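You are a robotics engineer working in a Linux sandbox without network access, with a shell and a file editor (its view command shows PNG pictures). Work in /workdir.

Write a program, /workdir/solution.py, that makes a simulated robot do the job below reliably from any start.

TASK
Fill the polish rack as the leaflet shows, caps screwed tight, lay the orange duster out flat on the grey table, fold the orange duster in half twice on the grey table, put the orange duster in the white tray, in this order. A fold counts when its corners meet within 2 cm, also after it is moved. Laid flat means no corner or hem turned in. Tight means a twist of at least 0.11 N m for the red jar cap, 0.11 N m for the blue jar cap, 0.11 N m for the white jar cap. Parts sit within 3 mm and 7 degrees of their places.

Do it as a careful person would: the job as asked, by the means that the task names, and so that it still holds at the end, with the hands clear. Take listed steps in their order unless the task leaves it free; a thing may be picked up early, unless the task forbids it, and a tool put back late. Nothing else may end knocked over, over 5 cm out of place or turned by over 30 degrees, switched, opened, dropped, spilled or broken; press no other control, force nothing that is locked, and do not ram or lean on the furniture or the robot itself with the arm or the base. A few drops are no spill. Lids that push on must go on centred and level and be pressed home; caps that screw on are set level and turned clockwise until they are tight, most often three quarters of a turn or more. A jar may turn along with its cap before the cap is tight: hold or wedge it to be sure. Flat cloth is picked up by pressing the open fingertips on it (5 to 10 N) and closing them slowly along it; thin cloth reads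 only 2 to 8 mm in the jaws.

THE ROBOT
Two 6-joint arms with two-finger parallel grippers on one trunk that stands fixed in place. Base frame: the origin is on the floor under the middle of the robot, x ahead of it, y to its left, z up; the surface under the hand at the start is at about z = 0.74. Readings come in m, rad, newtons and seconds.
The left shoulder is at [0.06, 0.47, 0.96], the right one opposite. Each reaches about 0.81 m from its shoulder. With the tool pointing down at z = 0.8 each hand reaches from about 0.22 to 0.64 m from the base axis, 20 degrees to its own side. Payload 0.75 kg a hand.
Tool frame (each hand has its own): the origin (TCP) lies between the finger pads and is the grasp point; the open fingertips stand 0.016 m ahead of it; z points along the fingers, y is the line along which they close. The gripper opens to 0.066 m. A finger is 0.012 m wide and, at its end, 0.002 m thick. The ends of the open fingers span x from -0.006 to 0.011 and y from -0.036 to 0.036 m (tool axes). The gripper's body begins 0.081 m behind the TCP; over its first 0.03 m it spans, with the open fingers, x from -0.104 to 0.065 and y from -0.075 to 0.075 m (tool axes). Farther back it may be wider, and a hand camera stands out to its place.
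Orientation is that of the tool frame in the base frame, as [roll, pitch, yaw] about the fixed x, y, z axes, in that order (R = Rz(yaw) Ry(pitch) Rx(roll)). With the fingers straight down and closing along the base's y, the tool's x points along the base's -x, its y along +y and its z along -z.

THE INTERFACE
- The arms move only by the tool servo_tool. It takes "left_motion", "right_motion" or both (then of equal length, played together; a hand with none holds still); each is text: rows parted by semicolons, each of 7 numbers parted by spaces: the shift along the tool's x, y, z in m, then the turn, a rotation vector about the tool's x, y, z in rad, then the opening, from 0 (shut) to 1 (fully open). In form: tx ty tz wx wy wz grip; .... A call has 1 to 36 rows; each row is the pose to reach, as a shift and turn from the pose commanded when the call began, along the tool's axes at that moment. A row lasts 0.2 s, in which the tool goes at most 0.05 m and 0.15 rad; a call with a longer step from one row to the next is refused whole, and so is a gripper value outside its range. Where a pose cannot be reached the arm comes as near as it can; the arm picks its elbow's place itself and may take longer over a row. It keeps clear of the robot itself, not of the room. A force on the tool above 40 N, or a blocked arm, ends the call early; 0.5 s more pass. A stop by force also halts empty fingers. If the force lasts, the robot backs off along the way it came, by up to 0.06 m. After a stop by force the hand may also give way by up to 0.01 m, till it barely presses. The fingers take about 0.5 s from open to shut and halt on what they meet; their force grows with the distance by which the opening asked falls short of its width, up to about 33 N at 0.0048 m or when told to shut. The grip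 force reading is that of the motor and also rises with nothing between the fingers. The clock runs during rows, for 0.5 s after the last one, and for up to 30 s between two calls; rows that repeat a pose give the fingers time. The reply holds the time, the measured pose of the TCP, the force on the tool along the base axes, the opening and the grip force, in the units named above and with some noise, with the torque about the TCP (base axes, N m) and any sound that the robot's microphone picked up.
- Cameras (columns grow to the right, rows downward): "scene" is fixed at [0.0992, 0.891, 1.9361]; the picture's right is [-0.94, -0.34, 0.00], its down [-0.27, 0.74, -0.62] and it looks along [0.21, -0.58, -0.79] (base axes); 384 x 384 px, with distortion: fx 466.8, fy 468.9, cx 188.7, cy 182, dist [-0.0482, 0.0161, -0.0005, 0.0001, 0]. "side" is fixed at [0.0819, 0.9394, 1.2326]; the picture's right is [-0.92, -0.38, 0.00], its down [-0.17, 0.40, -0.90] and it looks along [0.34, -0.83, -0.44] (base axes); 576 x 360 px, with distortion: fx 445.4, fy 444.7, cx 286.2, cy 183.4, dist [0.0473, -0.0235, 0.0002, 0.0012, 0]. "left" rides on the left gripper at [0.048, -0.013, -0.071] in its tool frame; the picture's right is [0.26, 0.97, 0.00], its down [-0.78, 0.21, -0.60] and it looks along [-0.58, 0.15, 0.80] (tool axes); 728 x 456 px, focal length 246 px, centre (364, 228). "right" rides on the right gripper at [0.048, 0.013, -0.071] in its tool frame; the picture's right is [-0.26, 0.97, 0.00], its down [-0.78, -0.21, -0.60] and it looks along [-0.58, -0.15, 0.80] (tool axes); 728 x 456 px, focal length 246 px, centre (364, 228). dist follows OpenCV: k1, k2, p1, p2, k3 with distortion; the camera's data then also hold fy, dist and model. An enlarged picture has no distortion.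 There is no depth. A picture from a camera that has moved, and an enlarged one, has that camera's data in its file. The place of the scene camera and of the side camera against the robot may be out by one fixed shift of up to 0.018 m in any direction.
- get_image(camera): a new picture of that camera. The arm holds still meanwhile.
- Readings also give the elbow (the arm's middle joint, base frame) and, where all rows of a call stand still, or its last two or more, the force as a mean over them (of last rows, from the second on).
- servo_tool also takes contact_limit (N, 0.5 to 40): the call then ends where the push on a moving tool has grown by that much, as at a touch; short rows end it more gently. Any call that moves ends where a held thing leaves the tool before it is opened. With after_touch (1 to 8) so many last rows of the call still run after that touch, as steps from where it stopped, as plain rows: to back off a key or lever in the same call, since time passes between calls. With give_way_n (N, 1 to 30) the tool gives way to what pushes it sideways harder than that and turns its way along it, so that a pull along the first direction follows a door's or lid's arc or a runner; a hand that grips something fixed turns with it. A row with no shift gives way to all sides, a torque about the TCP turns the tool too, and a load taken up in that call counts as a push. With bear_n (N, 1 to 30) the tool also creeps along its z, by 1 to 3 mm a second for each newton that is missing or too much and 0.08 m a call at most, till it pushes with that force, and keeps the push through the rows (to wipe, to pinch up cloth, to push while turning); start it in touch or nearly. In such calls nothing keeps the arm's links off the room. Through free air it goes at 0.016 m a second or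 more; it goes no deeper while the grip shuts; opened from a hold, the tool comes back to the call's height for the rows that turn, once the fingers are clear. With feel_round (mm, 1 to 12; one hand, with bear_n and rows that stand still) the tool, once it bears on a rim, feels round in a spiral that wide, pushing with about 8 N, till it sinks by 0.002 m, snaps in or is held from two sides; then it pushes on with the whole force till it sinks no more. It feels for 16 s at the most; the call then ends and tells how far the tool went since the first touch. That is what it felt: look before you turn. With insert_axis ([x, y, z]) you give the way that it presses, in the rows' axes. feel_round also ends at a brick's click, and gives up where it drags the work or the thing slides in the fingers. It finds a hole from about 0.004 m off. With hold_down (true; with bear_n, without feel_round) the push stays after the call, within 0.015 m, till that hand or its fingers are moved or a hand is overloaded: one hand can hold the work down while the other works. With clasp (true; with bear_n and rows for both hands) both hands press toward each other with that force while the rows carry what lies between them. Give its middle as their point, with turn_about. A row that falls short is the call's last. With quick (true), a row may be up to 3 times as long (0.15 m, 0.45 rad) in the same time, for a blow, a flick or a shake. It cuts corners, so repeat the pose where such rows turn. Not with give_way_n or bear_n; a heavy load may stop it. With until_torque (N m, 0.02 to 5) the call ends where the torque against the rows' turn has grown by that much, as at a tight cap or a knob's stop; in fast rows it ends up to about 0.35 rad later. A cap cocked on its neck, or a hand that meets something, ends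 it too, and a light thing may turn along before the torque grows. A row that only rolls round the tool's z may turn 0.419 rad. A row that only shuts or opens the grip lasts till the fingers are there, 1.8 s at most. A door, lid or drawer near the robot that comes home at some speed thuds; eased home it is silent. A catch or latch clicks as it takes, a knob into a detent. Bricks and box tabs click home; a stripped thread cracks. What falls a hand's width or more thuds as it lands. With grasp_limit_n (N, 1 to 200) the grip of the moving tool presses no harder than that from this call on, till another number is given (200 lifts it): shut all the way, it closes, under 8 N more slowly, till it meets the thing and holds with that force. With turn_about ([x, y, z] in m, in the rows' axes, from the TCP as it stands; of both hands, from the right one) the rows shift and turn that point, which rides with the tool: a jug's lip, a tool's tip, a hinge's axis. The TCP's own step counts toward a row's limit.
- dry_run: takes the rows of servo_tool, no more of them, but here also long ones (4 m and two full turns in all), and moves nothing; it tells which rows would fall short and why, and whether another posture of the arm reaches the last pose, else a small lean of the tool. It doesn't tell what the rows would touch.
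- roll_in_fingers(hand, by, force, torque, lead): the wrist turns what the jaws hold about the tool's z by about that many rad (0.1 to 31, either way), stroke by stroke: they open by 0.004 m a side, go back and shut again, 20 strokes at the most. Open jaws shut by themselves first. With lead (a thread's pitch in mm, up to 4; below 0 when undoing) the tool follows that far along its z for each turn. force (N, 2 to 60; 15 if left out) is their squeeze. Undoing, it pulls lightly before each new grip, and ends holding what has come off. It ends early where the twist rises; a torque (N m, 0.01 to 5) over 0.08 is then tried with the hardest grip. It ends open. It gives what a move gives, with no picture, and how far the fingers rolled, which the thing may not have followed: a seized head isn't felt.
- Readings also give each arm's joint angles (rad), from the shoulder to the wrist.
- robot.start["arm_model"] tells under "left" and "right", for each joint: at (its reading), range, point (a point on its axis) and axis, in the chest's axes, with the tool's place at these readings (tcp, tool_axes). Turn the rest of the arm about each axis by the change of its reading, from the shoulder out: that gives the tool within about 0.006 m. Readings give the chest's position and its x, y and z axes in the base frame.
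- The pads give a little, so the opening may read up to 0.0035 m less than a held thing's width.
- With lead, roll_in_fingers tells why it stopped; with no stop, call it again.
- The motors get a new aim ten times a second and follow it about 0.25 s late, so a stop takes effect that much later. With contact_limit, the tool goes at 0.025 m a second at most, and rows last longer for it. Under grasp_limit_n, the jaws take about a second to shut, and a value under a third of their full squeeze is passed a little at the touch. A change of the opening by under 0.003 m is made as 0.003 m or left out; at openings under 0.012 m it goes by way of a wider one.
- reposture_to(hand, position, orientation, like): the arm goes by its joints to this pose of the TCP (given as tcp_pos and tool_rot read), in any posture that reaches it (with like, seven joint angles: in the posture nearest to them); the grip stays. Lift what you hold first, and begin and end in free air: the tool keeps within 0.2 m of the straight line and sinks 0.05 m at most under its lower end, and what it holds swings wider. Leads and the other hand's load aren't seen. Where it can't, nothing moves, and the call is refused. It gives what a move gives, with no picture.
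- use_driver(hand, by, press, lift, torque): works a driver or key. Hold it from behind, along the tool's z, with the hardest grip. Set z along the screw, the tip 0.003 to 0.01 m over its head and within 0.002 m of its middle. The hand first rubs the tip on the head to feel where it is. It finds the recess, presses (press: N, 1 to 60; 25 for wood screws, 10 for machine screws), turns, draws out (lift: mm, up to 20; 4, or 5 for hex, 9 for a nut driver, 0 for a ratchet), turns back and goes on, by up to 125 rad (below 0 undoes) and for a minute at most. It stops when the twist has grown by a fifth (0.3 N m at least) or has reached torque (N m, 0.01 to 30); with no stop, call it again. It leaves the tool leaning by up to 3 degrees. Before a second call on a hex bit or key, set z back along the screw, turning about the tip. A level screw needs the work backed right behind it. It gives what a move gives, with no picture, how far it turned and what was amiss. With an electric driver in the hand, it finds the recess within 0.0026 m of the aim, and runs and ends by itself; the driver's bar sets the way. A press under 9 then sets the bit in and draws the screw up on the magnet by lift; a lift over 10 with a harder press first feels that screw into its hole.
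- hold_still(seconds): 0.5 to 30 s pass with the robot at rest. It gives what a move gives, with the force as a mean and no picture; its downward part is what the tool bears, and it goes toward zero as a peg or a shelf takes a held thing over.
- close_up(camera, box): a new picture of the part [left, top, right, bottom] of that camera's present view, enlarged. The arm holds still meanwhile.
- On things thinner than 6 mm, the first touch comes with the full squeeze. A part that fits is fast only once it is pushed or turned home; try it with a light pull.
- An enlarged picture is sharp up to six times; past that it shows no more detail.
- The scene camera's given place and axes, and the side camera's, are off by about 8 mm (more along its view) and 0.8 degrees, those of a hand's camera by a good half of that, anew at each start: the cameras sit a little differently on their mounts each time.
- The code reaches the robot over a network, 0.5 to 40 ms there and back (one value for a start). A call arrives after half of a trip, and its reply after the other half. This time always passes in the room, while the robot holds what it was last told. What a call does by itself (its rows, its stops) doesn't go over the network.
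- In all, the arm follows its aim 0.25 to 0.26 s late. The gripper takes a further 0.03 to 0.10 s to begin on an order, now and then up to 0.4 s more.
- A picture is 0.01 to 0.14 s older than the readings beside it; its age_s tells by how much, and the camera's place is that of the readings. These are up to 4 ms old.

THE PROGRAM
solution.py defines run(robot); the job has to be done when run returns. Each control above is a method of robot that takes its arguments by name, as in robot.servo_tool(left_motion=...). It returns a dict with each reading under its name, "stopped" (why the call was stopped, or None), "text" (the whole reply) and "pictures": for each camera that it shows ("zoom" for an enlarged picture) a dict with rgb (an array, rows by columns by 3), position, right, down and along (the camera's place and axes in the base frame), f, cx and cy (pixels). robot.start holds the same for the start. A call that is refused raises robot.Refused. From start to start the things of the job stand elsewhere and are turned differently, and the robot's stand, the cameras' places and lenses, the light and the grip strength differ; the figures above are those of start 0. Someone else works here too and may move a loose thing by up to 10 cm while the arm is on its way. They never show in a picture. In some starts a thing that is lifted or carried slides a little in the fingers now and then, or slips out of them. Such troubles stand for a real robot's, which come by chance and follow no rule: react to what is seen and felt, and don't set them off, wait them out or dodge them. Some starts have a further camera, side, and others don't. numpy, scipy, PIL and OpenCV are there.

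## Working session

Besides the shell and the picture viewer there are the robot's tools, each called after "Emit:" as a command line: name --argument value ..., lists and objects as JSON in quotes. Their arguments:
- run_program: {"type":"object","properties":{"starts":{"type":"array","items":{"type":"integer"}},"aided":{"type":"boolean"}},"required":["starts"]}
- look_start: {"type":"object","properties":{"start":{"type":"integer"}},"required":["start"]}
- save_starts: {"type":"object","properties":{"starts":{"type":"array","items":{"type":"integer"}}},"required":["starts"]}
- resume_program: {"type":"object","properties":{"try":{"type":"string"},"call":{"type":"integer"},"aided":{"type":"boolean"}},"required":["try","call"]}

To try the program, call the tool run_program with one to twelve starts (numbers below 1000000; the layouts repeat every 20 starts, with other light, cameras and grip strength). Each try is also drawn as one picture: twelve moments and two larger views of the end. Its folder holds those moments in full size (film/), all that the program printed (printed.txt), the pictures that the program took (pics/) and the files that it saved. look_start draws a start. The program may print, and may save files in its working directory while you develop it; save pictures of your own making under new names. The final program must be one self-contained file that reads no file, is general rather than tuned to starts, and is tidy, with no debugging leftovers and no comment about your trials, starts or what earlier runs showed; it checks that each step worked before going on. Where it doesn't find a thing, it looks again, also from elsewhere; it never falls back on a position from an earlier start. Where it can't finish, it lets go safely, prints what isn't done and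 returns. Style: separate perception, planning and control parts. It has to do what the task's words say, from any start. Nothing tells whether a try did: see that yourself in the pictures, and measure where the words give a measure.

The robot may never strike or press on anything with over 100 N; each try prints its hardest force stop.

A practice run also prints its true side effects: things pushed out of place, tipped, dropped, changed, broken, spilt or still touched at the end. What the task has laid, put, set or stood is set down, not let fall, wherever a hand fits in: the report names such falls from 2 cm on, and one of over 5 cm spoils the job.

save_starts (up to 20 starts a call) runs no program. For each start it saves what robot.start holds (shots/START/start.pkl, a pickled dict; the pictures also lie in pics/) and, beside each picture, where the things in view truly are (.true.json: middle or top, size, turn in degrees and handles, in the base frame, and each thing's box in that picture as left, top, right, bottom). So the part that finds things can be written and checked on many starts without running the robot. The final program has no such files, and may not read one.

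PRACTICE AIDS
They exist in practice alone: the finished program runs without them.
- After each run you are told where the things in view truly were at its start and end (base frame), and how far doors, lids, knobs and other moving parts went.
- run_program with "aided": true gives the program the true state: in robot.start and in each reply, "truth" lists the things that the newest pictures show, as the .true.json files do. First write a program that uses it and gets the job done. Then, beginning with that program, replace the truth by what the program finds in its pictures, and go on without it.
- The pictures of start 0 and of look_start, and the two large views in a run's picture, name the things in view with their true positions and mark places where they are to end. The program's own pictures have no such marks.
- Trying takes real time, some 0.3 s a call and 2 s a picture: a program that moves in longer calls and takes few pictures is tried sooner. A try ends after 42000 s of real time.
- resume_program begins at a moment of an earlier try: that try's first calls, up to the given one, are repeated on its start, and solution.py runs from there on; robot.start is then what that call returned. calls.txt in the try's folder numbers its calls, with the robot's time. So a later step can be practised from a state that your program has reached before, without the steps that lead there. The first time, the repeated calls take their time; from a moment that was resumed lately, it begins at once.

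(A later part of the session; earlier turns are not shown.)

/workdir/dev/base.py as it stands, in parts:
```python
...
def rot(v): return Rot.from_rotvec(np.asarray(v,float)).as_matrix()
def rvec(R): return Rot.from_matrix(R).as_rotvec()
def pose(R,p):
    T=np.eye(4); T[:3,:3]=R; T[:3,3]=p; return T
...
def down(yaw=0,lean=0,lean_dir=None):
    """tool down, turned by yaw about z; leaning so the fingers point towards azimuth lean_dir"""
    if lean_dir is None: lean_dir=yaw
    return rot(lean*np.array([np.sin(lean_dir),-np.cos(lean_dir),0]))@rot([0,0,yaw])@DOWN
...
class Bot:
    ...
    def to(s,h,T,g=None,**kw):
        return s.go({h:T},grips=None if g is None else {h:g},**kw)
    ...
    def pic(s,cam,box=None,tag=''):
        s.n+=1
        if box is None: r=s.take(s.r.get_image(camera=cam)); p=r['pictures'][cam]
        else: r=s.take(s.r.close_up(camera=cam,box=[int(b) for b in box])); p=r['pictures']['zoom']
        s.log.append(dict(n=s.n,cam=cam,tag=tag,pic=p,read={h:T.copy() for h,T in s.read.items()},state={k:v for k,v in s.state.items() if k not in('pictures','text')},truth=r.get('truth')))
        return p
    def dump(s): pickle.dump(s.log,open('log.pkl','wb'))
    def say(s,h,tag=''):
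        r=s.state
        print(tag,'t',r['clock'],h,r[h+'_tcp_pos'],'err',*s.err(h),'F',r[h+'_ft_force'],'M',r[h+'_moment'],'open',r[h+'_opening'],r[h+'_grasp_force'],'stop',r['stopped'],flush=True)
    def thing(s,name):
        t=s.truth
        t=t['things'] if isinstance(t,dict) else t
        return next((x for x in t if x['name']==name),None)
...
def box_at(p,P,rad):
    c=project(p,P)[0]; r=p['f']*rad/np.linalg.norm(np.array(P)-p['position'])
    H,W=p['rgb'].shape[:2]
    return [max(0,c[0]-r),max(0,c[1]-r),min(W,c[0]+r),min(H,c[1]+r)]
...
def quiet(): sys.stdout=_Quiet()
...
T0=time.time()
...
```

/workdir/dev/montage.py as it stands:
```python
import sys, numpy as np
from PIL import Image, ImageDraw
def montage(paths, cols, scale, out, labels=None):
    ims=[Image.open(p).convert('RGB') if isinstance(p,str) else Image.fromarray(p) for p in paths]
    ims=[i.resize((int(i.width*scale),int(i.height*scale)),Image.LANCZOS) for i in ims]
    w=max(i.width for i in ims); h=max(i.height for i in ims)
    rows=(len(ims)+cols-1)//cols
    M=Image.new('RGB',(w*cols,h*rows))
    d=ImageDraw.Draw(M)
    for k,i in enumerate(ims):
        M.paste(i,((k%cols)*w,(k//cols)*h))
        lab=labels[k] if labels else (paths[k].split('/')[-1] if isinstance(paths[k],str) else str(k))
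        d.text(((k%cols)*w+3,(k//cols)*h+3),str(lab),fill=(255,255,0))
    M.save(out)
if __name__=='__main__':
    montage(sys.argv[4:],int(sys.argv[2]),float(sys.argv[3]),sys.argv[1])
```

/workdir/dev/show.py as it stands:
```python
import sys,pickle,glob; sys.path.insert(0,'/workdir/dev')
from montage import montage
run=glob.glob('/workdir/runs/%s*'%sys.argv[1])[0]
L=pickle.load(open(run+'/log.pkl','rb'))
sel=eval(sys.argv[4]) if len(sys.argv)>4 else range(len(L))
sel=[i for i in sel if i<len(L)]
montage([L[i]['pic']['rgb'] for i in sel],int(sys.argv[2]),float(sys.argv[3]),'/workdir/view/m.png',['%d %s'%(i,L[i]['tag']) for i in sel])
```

```bash
cd /workdir; python3 dev/show.py 008_start7 4 0.66; tail -qn+2 runs/008*/out.txt
```

```text
 t 9.1 right [0.2974, -0.2074, 0.7908] err [1.5 2.9 4.4] [ 0.92 -0.48  0.09] F [-3.4, -3.7, 1.2] M [0.19, -0.2, 0.0] open 0.04 0.0 stop None
 t 10.2 right [0.2978, -0.2077, 0.7908] err [1.9 2.6 4.4] [ 0.84 -0.7   0.2 ] F [-0.8, -2.2, 2.1] M [0.05, 0.0, -0.04] open 0.0022 32.7 stop None
 t 13.9 right [0.3447, -0.2619, 1.2037] err [-1.3 -1.9  3.7] [ 0.56 -0.3  -0.01] F [-7.7, -4.5, -9.3] M [0.08, -0.18, -0.02] open 0.0022 32.6 stop None
yaw 70 t 17 real 38 ([0.342, -0.214, 1.003], [[0.395, -0.156, 0.934], [0.315, -0.255, 0.819], [0.419, -0.148, 0.987], [0.349, -0.182, 1.2]], 1.2, 0.17, {})
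yaw 20 t 20 real 46 ([0.328, -0.197, 0.999], [[0.405, -0.211, 0.933], [0.284, -0.194, 0.814], [0.426, -0.22, 0.983], [0.356, -0.185, 1.199]], 1.199, 0.17, {})
yaw -30 t 22 real 56 ([0.328, -0.179, 1.001], [[0.356, -0.252, 0.936], [0.304, -0.142, 0.815], [0.366, -0.273, 0.984], [0.354, -0.192, 1.201]], 1.201, 0.17, {})
yaw -80 t 25 real 66 ([0.341, -0.167, 0.997], [[0.299, -0.232, 0.933], [0.357, -0.128, 0.811], [0.292, -0.255, 0.98], [0.35, -0.195, 1.197]], 1.197, 0.17, {})
turn -121.31574353860925 158.68425646139073
turned t 34 real 99 ([0.364, -0.193, 0.998], [[0.299, -0.117, 0.942], [0.387, -0.233, 0.812], [0.329, -0.114, 0.974], [0.343, -0.186, 1.2]], 1.2, 0.17, {})
near t 35 real 103 ([0.367, -0.195, 0.998], [[0.332, -0.101, 0.943], [0.375, -0.245, 0.812], [0.36, -0.105, 0.973], [0.343, -0.186, 1.2]], 1.2, 0.17, {})
at t 39 real 113 ([0.365, -0.198, 0.998], [[0.342, -0.148, 0.944], [0.372, -0.243, 0.812], [0.347, -0.096, 0.978], [0.343, -0.186, 1.2]], 1.2, 0.17, {})
 t 40.0 left [0.3676, -0.1173, 0.9572] err [-24.2  81.2 -59.4] [16.05  6.75  0.1 ] F [-4.5, 9.1, 2.3] M [0.16, 0.09, 0.07] open 0.0022 32.7 stop None
shut t 40 real 118 ([0.368, -0.195, 0.998], [[0.359, -0.121, 0.935], [0.387, -0.236, 0.812], [0.358, -0.091, 0.98], [0.343, -0.186, 1.2]], 1.2, 0.17, {})
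resume at 36
 t 9.0 right [0.3273, -0.2513, 0.7925] err [2.5 3.4 5.5] [ 0.93 -0.62  0.03] F [-2.0, -1.1, 1.9] M [0.17, -0.2, 0.02] open 0.04 0.0 stop None
 t 10.1 right [0.3266, -0.2517, 0.7921] err [1.8 3.  5.1] [ 0.85 -0.52  0.03] F [-0.2, -1.1, 0.8] M [0.16, -0.19, 0.0] open 0.0025 23.1 stop None
 t 13.7 right [0.3772, -0.3054, 1.2004] err [-0.8 -3.4  0.4] [ 0.84 -0.21 -0.12] F [-8.0, -3.5, -8.4] M [0.04, -0.15, -0.07] open 0.0025 22.8 stop None
yaw 70 t 17 real 40 ([0.359, -0.226, 1.008], [[0.366, -0.173, 0.931], [0.377, -0.267, 0.825], [0.331, -0.128, 0.996], [0.361, -0.195, 1.196]], 1.199, 0.16, {})
yaw 20 t 19 real 49 ([0.342, -0.215, 1.005], [[0.389, -0.254, 0.935], [0.304, -0.212, 0.82], [0.44, -0.235, 0.99], [0.369, -0.2, 1.193]], 1.197, 0.16, {})
yaw -30 t 22 real 57 ([0.338, -0.2, 1.003], [[0.347, -0.26, 0.932], [0.313, -0.172, 0.819], [0.394, -0.276, 0.985], [0.368, -0.21, 1.192]], 1.194, 0.17, {})
yaw -80 t 24 real 66 ([0.349, -0.191, 1.003], [[0.31, -0.237, 0.933], [0.355, -0.153, 0.818], [0.33, -0.285, 0.987], [0.36, -0.217, 1.193]], 1.194, 0.17, {})
turn -145.75772444024088 134.24227555975912
turned t 33 real 93 ([0.369, -0.214, 1.002], [[0.3, -0.218, 0.932], [0.411, -0.209, 0.819], [0.267, -0.212, 0.984], [0.348, -0.195, 1.196]], 1.196, 0.17, {})
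near t 36 real 102 ([0.37, -0.213, 1.002], [[0.304, -0.204, 0.931], [0.412, -0.216, 0.818], [0.272, -0.193, 0.982], [0.348, -0.195, 1.196]], 1.196, 0.17, {})
at t 38 real 111 ([0.371, -0.217, 1.002], [[0.308, -0.23, 0.929], [0.415, -0.212, 0.819], [0.268, -0.224, 0.982], [0.348, -0.195, 1.196]], 1.196, 0.16, {})
 t 40.3 left [0.2769, -0.2019, 0.994] err [  2.3  27.9 -14.1] [ 3.68  1.58 -0.04] F [-1.8, 3.6, 2.7] M [-0.08, -0.08, 0.15] open 0.0 18.0 stop None
shut t 40 real 117 ([0.37, -0.216, 1.002], [[0.309, -0.217, 0.928], [0.406, -0.219, 0.818], [0.282, -0.225, 0.979], [0.348, -0.195, 1.195]], 1.195, 0.16, {})
resume at 36
```

View /workdir/view/m.png

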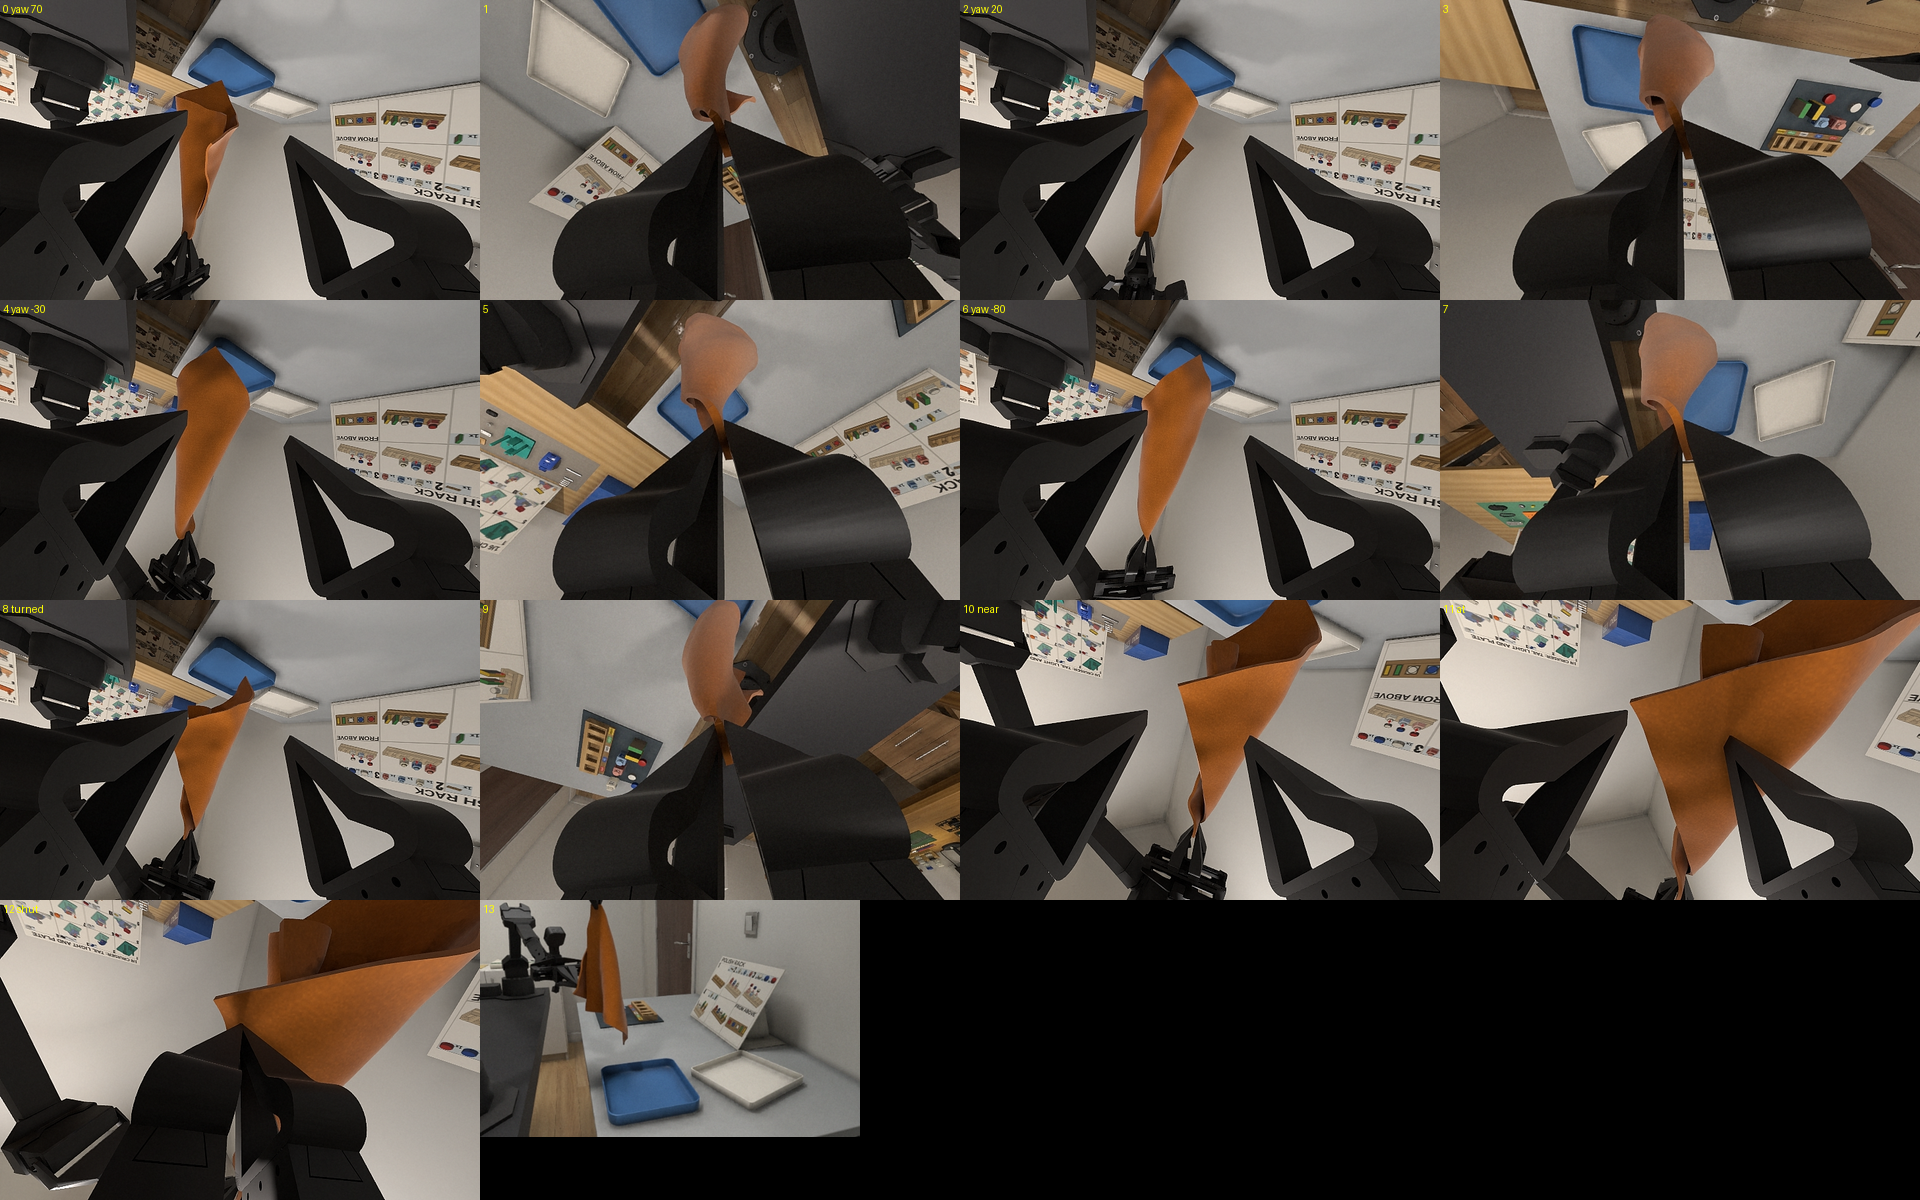

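```bash
cd /workdir
cat > dev/c1.py <<'EOF'
import sys,pickle; sys.path.insert(0,'/workdir/dev')
from base import *
from scipy.optimize import least_squares
from scipy.ndimage import map_coordinates
def camT(p): return pose(np.c_[p['right'],p['down'],p['along']],p['position'])
def proj(p,T,P):
    d=(np.atleast_2d(P)-T[:3,3])@T[:3,:3]
    return d[:,:2]/d[:,2:]*p['f']+[p['cx'],p['cy']]
def ortho(p,T,z,x0,x1,y0,y1,res):
    X,Y=np.meshgrid(np.arange(x1,x0,-res),np.arange(y1,y0,-res),indexing='ij')
    uv=proj(p,T,np.c_[X.ravel(),Y.ravel(),np.full(X.size,z)]).reshape(*X.shape,2).astype(np.float32)
    return cv2.remap(p['rgb'],uv[...,0],uv[...,1],cv2.INTER_CUBIC)
EOF
cat > exp/e6.py <<'EOF'
def run(robot):
    quiet()
    b=Bot(robot); h='left'
    mat=np.array(b.thing('hard rubber board')['centre'])
    for dx,dy,z,yaw,lean in [(0,0,1.0,0,-.45),(0.04,0,.98,0,-.2),(0.02,.1,.97,-1.2,-.2),(0.02,-.12,.97,1.2,-.2),(-.12,0,.95,0,0)]:
        T=pose(down(yaw,lean),[mat[0]+dx,mat[1]+dy,z])
        b.to(h,T,hold=3); b.say(h,str((dx,dy,z,yaw,lean)))
        p=b.pic(h)
        b.pic(h,box_at(p,mat,.2))
        for dy in (-.08,0,.08): b.pic(h,box_at(p,mat+[.07,dy,.02],.055))
        for n in ('fine compound jar','red jar cap','smooth sanding block'): b.pic(h,box_at(p,b.thing(n)['centre'],.04))
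    c=np.array(robot.start['truth'][0]['centre']) if 0 else mat+[-.025,.043,.03]
    for P in (c,mat+[-.095,-.019,.01],mat+[.07,.08,.02]): b.pic('side',box_at(robot.start['pictures']['side'],P,.04))
    for g in (1,.75,.5,.25,0):
        b.to(h,T,g=g,hold=2); b.say(h); b.pic(h,[240,120,540,310],tag='grip')
    b.dump()
EOF
cat dev/base.py exp/e6.py > solution.py
```

```text
(no output)
```

Emit:
run_program --starts '[10]' --aided true

```text
start 10: the program ran to its end; ended at 26 s after 58 calls; force stops 0; side effects: none; picture: runs/009_start10/film.png
truly, at the start (base frame, m): coarse compound jar middle [0.435, 0.398, 0.773], turned -90.0 degrees; fine compound jar middle [0.435, 0.336, 0.773], turned -90.0 degrees; finish compound jar middle [0.435, 0.46, 0.773], turned -90.0 degrees; rough sanding block middle [0.4, 0.243, 0.774], turned -90.0 degrees; smooth sanding block middle [0.4, 0.289, 0.774], turned -90.0 degrees; red jar cap middle [0.365, 0.336, 0.753], turned 90.0 degrees; blue jar cap middle [0.366, 0.486, 0.753], turned 161.0 degrees; white jar cap middle [0.365, 0.398, 0.753], turned 90.0 degrees; orange duster middle [0.376, -0.31, 0.764], its own corners [[0.391, -0.293, 0.747], [0.445, -0.376, 0.75], [0.428, -0.279, 0.789], [0.291, -0.194, 0.782]], 32% lying open; grey table top [0.598, 0.045, 0.74], turned -90.0 degrees; linen tray top [0.659, -0.329, 0.744], turned -84.0 degrees; hard rubber board middle [0.46, 0.355, 0.743], turned -90.0 degrees; beech polish rack middle [0.53, 0.355, 0.759], turned -90.0 degrees; blue dish middle [0.403, -0.318, 0.755], turned -94.0 degrees
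truly, at the end (base frame, m): coarse compound jar middle [0.435, 0.398, 0.773], turned -90.0 degrees; fine compound jar middle [0.435, 0.336, 0.773], turned -90.0 degrees; finish compound jar middle [0.435, 0.46, 0.773], turned -90.0 degrees; rough sanding block middle [0.4, 0.243, 0.774], turned -90.0 degrees; smooth sanding block middle [0.4, 0.289, 0.774], turned -90.0 degrees; red jar cap middle [0.365, 0.336, 0.753], turned 90.0 degrees; blue jar cap middle [0.366, 0.486, 0.753], turned 161.0 degrees; white jar cap middle [0.365, 0.398, 0.753], turned 90.0 degrees; orange duster middle [0.376, -0.31, 0.764], its own corners [[0.391, -0.293, 0.747], [0.445, -0.376, 0.75], [0.428, -0.279, 0.789], [0.291, -0.194, 0.782]], 32% lying open; grey table top [0.598, 0.045, 0.74], turned -90.0 degrees; linen tray top [0.659, -0.329, 0.744], turned -84.0 degrees; hard rubber board middle [0.46, 0.355, 0.743], turned -90.0 degrees; beech polish rack middle [0.53, 0.355, 0.759], turned -90.0 degrees; blue dish middle [0.403, -0.318, 0.755], turned -94.0 degrees
```

```bash
cd /workdir; python3 dev/show.py 009 4 0.66 "[1,2,3,4,5,6,7,17,21,22,23,37,40,41,42,43,45,47]"
```

```text
(no output)
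```

View /workdir/view/m.png

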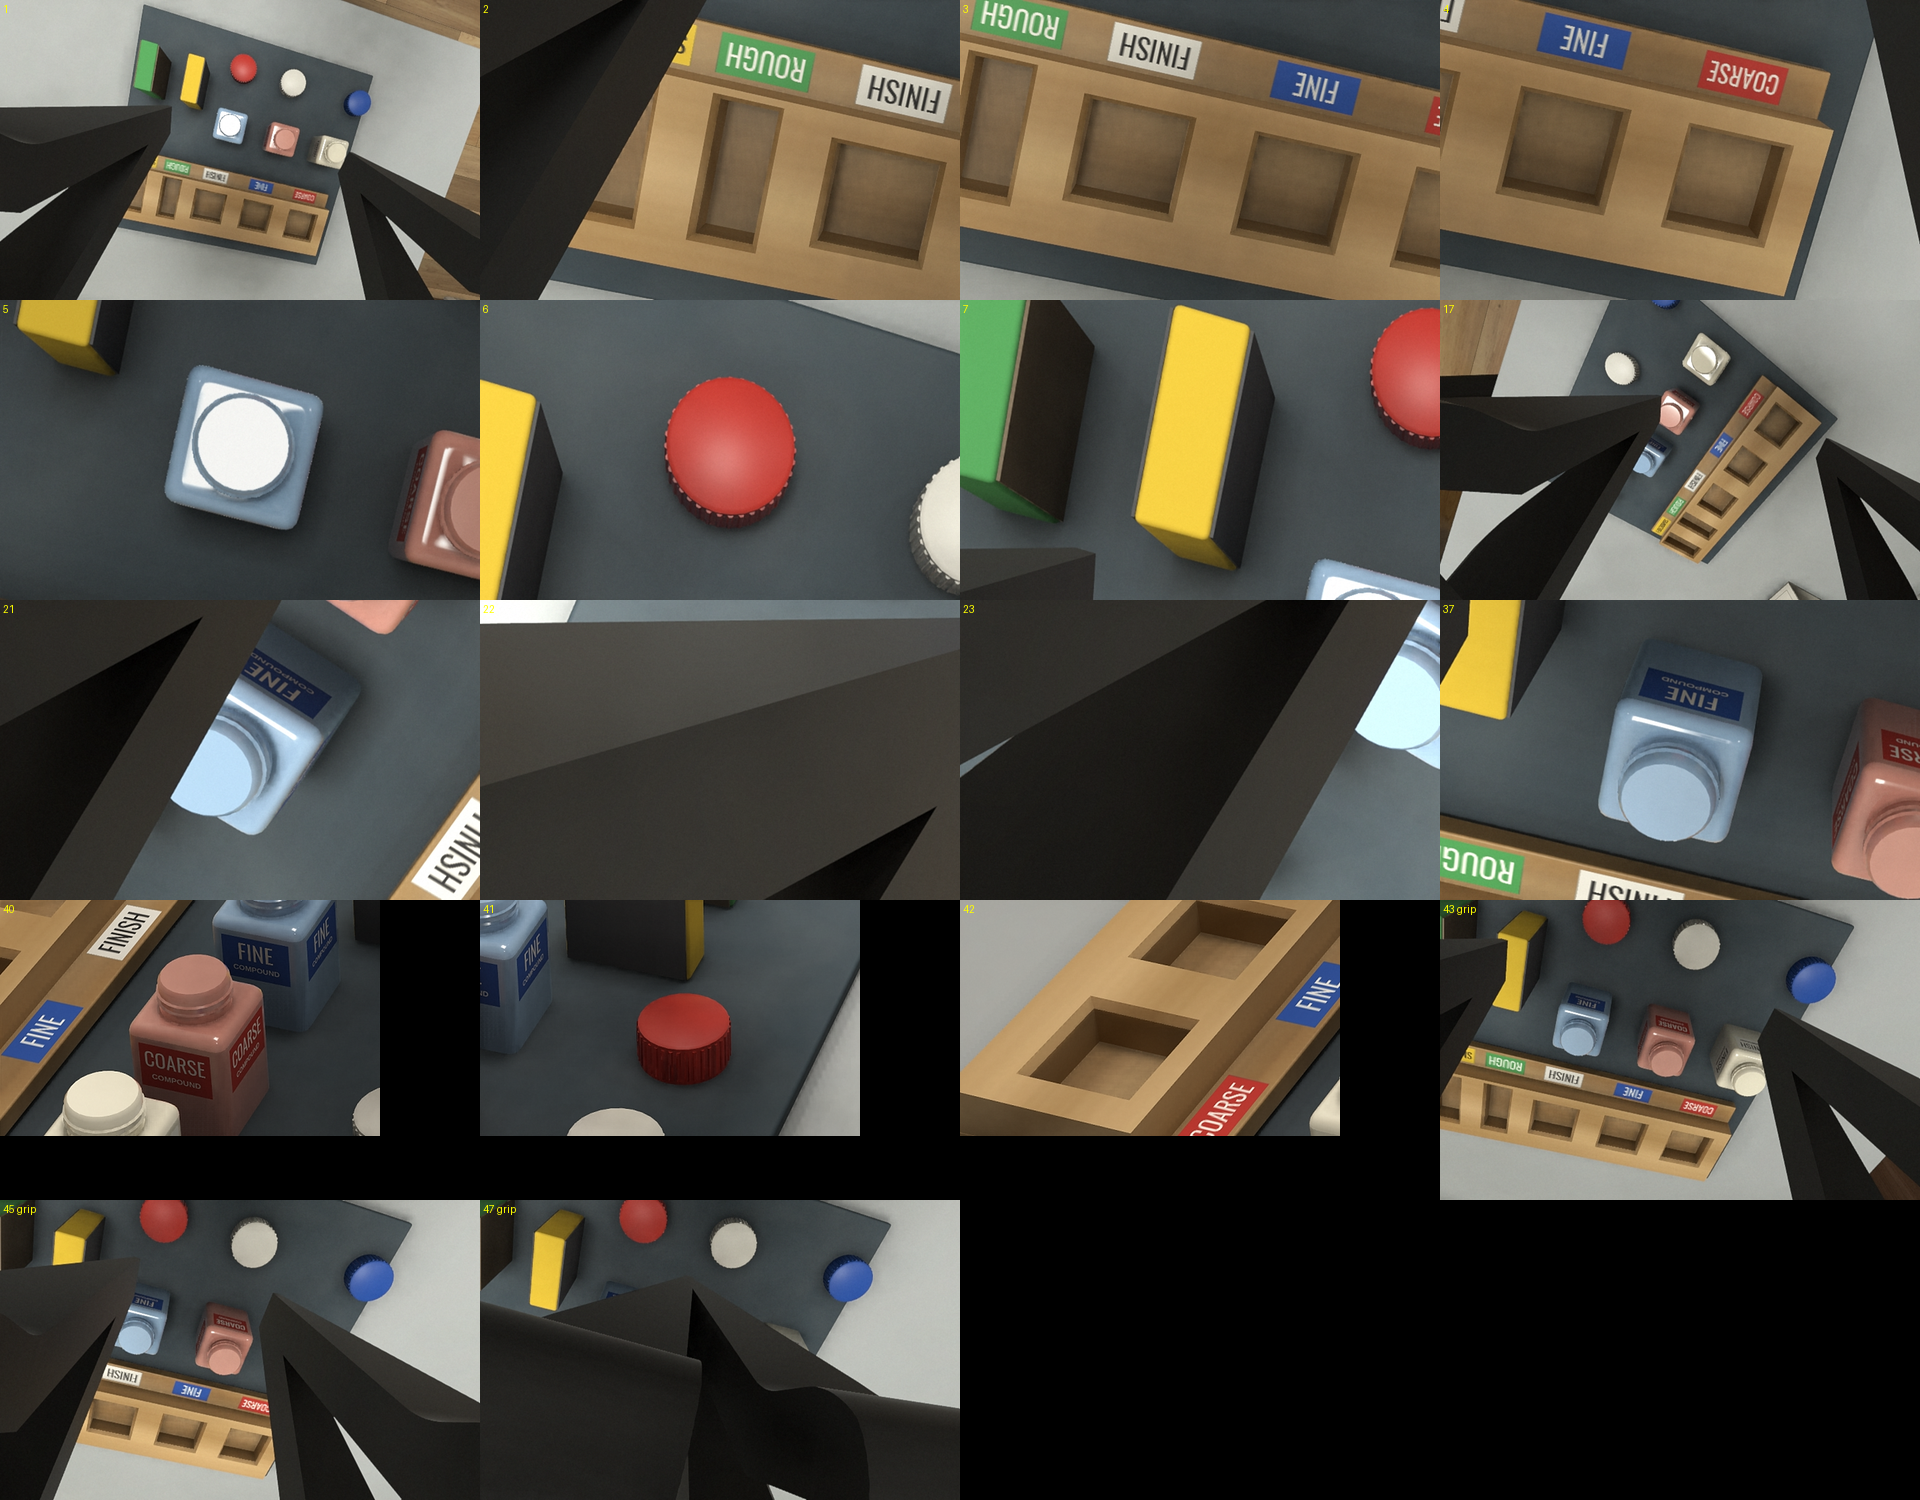

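```bash
cd /workdir; cat >> dev/c1.py <<'EOF'
def fit_edges(p,T,segs,ranges=(25,12,6,3,2,2),dof=None,step=.003):
    """segs: list of (a,b,sign) ; sign +1: brighter on the left-normal side, 0 either"""
    g=cv2.GaussianBlur(p['rgb'].astype(np.float32),(0,0),.8)
    P=[];D=[]
    for a,b in segs:
        a=np.array(a,float);b=np.array(b,float);n=max(2,int(np.linalg.norm(b-a)/step))
        for s in (np.arange(n)+.5)/n: P.append(a+s*(b-a)); D.append((b-a)/np.linalg.norm(b-a))
    P=np.array(P);D=np.array(D);H,W=g.shape[:2]
    for R in ranges:
        uv=proj(p,T,P); t=proj(p,T,P+D*1e-4)-uv; t/=np.linalg.norm(t,axis=1)[:,None]; n=np.c_[-t[:,1],t[:,0]]
        s=np.arange(-R-1,R+1.01,.5)
        q=(uv[:,None]+s[None,:,None]*n[:,None]-.5).astype(np.float32)
        pr=cv2.remap(g,q[...,0],q[...,1],cv2.INTER_LINEAR,borderMode=cv2.BORDER_REPLICATE)
        e=np.linalg.norm(pr[:,2:]-pr[:,:-2],axis=2); s=s[1:-1]
        k=np.argmax(e[:,1:-1],1)+1; i=np.arange(len(k))
        a,b,c=e[i,k-1],e[i,k],e[i,k+1]; d=s[k]+.5*np.clip(.5*(a-c)/np.minimum(a-2*b+c,-1e-6),-1,1)
        ok=(b>6)&(uv[:,0]>2)&(uv[:,0]<W-2)&(uv[:,1]>2)&(uv[:,1]<H-2)&(pr.mean(2).min(1)>-1)
        tgt=uv+d[:,None]*n
        f=lambda x:((proj(p,T@pose(rot(x[:3]),x[3:]),P[ok])-tgt[ok])*n[ok]).sum(1)
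        r=least_squares(f,np.zeros(6),loss='cauchy',f_scale=max(.3,R/6),x_scale=.01)
        T=T@pose(rot(r.x[:3]),r.x[3:])
    return T,np.median(np.abs(r.fun)),(np.abs(r.fun)<.7).mean()
def rect(c,sx,sy,z):
    K=[[c[0]-sx/2,c[1]-sy/2,z],[c[0]+sx/2,c[1]-sy/2,z],[c[0]+sx/2,c[1]+sy/2,z],[c[0]-sx/2,c[1]+sy/2,z]]
    return [(K[i],K[(i+1)%4]) for i in range(4)]
def draw(p,T,segs,s=2):
    im=cv2.resize(p['rgb'],None,fx=s,fy=s,interpolation=cv2.INTER_CUBIC)
    for a,b in segs:
        u=(proj(p,T,[a,b])*s-.5)*16
        cv2.line(im,tuple(u[0].astype(int)),tuple(u[1].astype(int)),(0,255,0),1,cv2.LINE_AA,4)
    return im
EOF
cat > dev/c2.py <<'EOF'
from c1 import *
from montage import montage
L=pickle.load(open('/workdir/runs/009_start10/log.pkl','rb'))
p=L[1]['pic']; T0=camT(p)
segs=rect([.46,.355],.27,.29,.746)
K=np.array([[.325,.21,.746],[.325,.5,.746],[.595,.5,.746]]); uv=np.array([[145,5],[372,77],[317,264]])/.66
r=least_squares(lambda x:np.r_[(proj(p,T0@pose(rot(x[:3]),x[3:]),K)-uv).ravel(),x[3:]*100],np.zeros(6))
T=T0@pose(rot(r.x[:3]),r.x[3:])
T,m,fr=fit_edges(p,T,segs,(6,3,2,2)); print(m,fr,np.degrees(rvec(T[:3,:3]@T0[:3,:3].T)),T[:3,3]-T0[:3,3])
ims=[]
for z in (.772,.754):
    im=np.zeros((500,1400,3),np.uint8)
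    for i in (1,2,3,4):
        o=ortho(L[i]['pic'],T,z,.48,.58,.215,.495,.0002)[:500,:1400]
        m=cv2.erode((o.sum(2)>0).astype(np.uint8),np.ones((5,5)))>0; im[m]=o[m]
    for k in range(0,1400,50): cv2.line(im,(k,0),(k,12),(255,255,255)); cv2.putText(im,'%d'%(140-k//5),(k-8,24),0,.35,(255,255,0))
    for k in range(0,500,50): cv2.line(im,(0,k),(12,k),(255,255,255)); cv2.putText(im,'%d'%(50-k//5),(14,k+4),0,.35,(255,255,0))
    ims.append(im)
montage(ims,1,1.3,'/workdir/view/m.png')
EOF
cd dev; python3 c2.py
```

```text
0.0857385073256943 0.97 [-0.26142085  0.9287127   0.69415131] [0.0051114  0.00095831 0.00110141]
```

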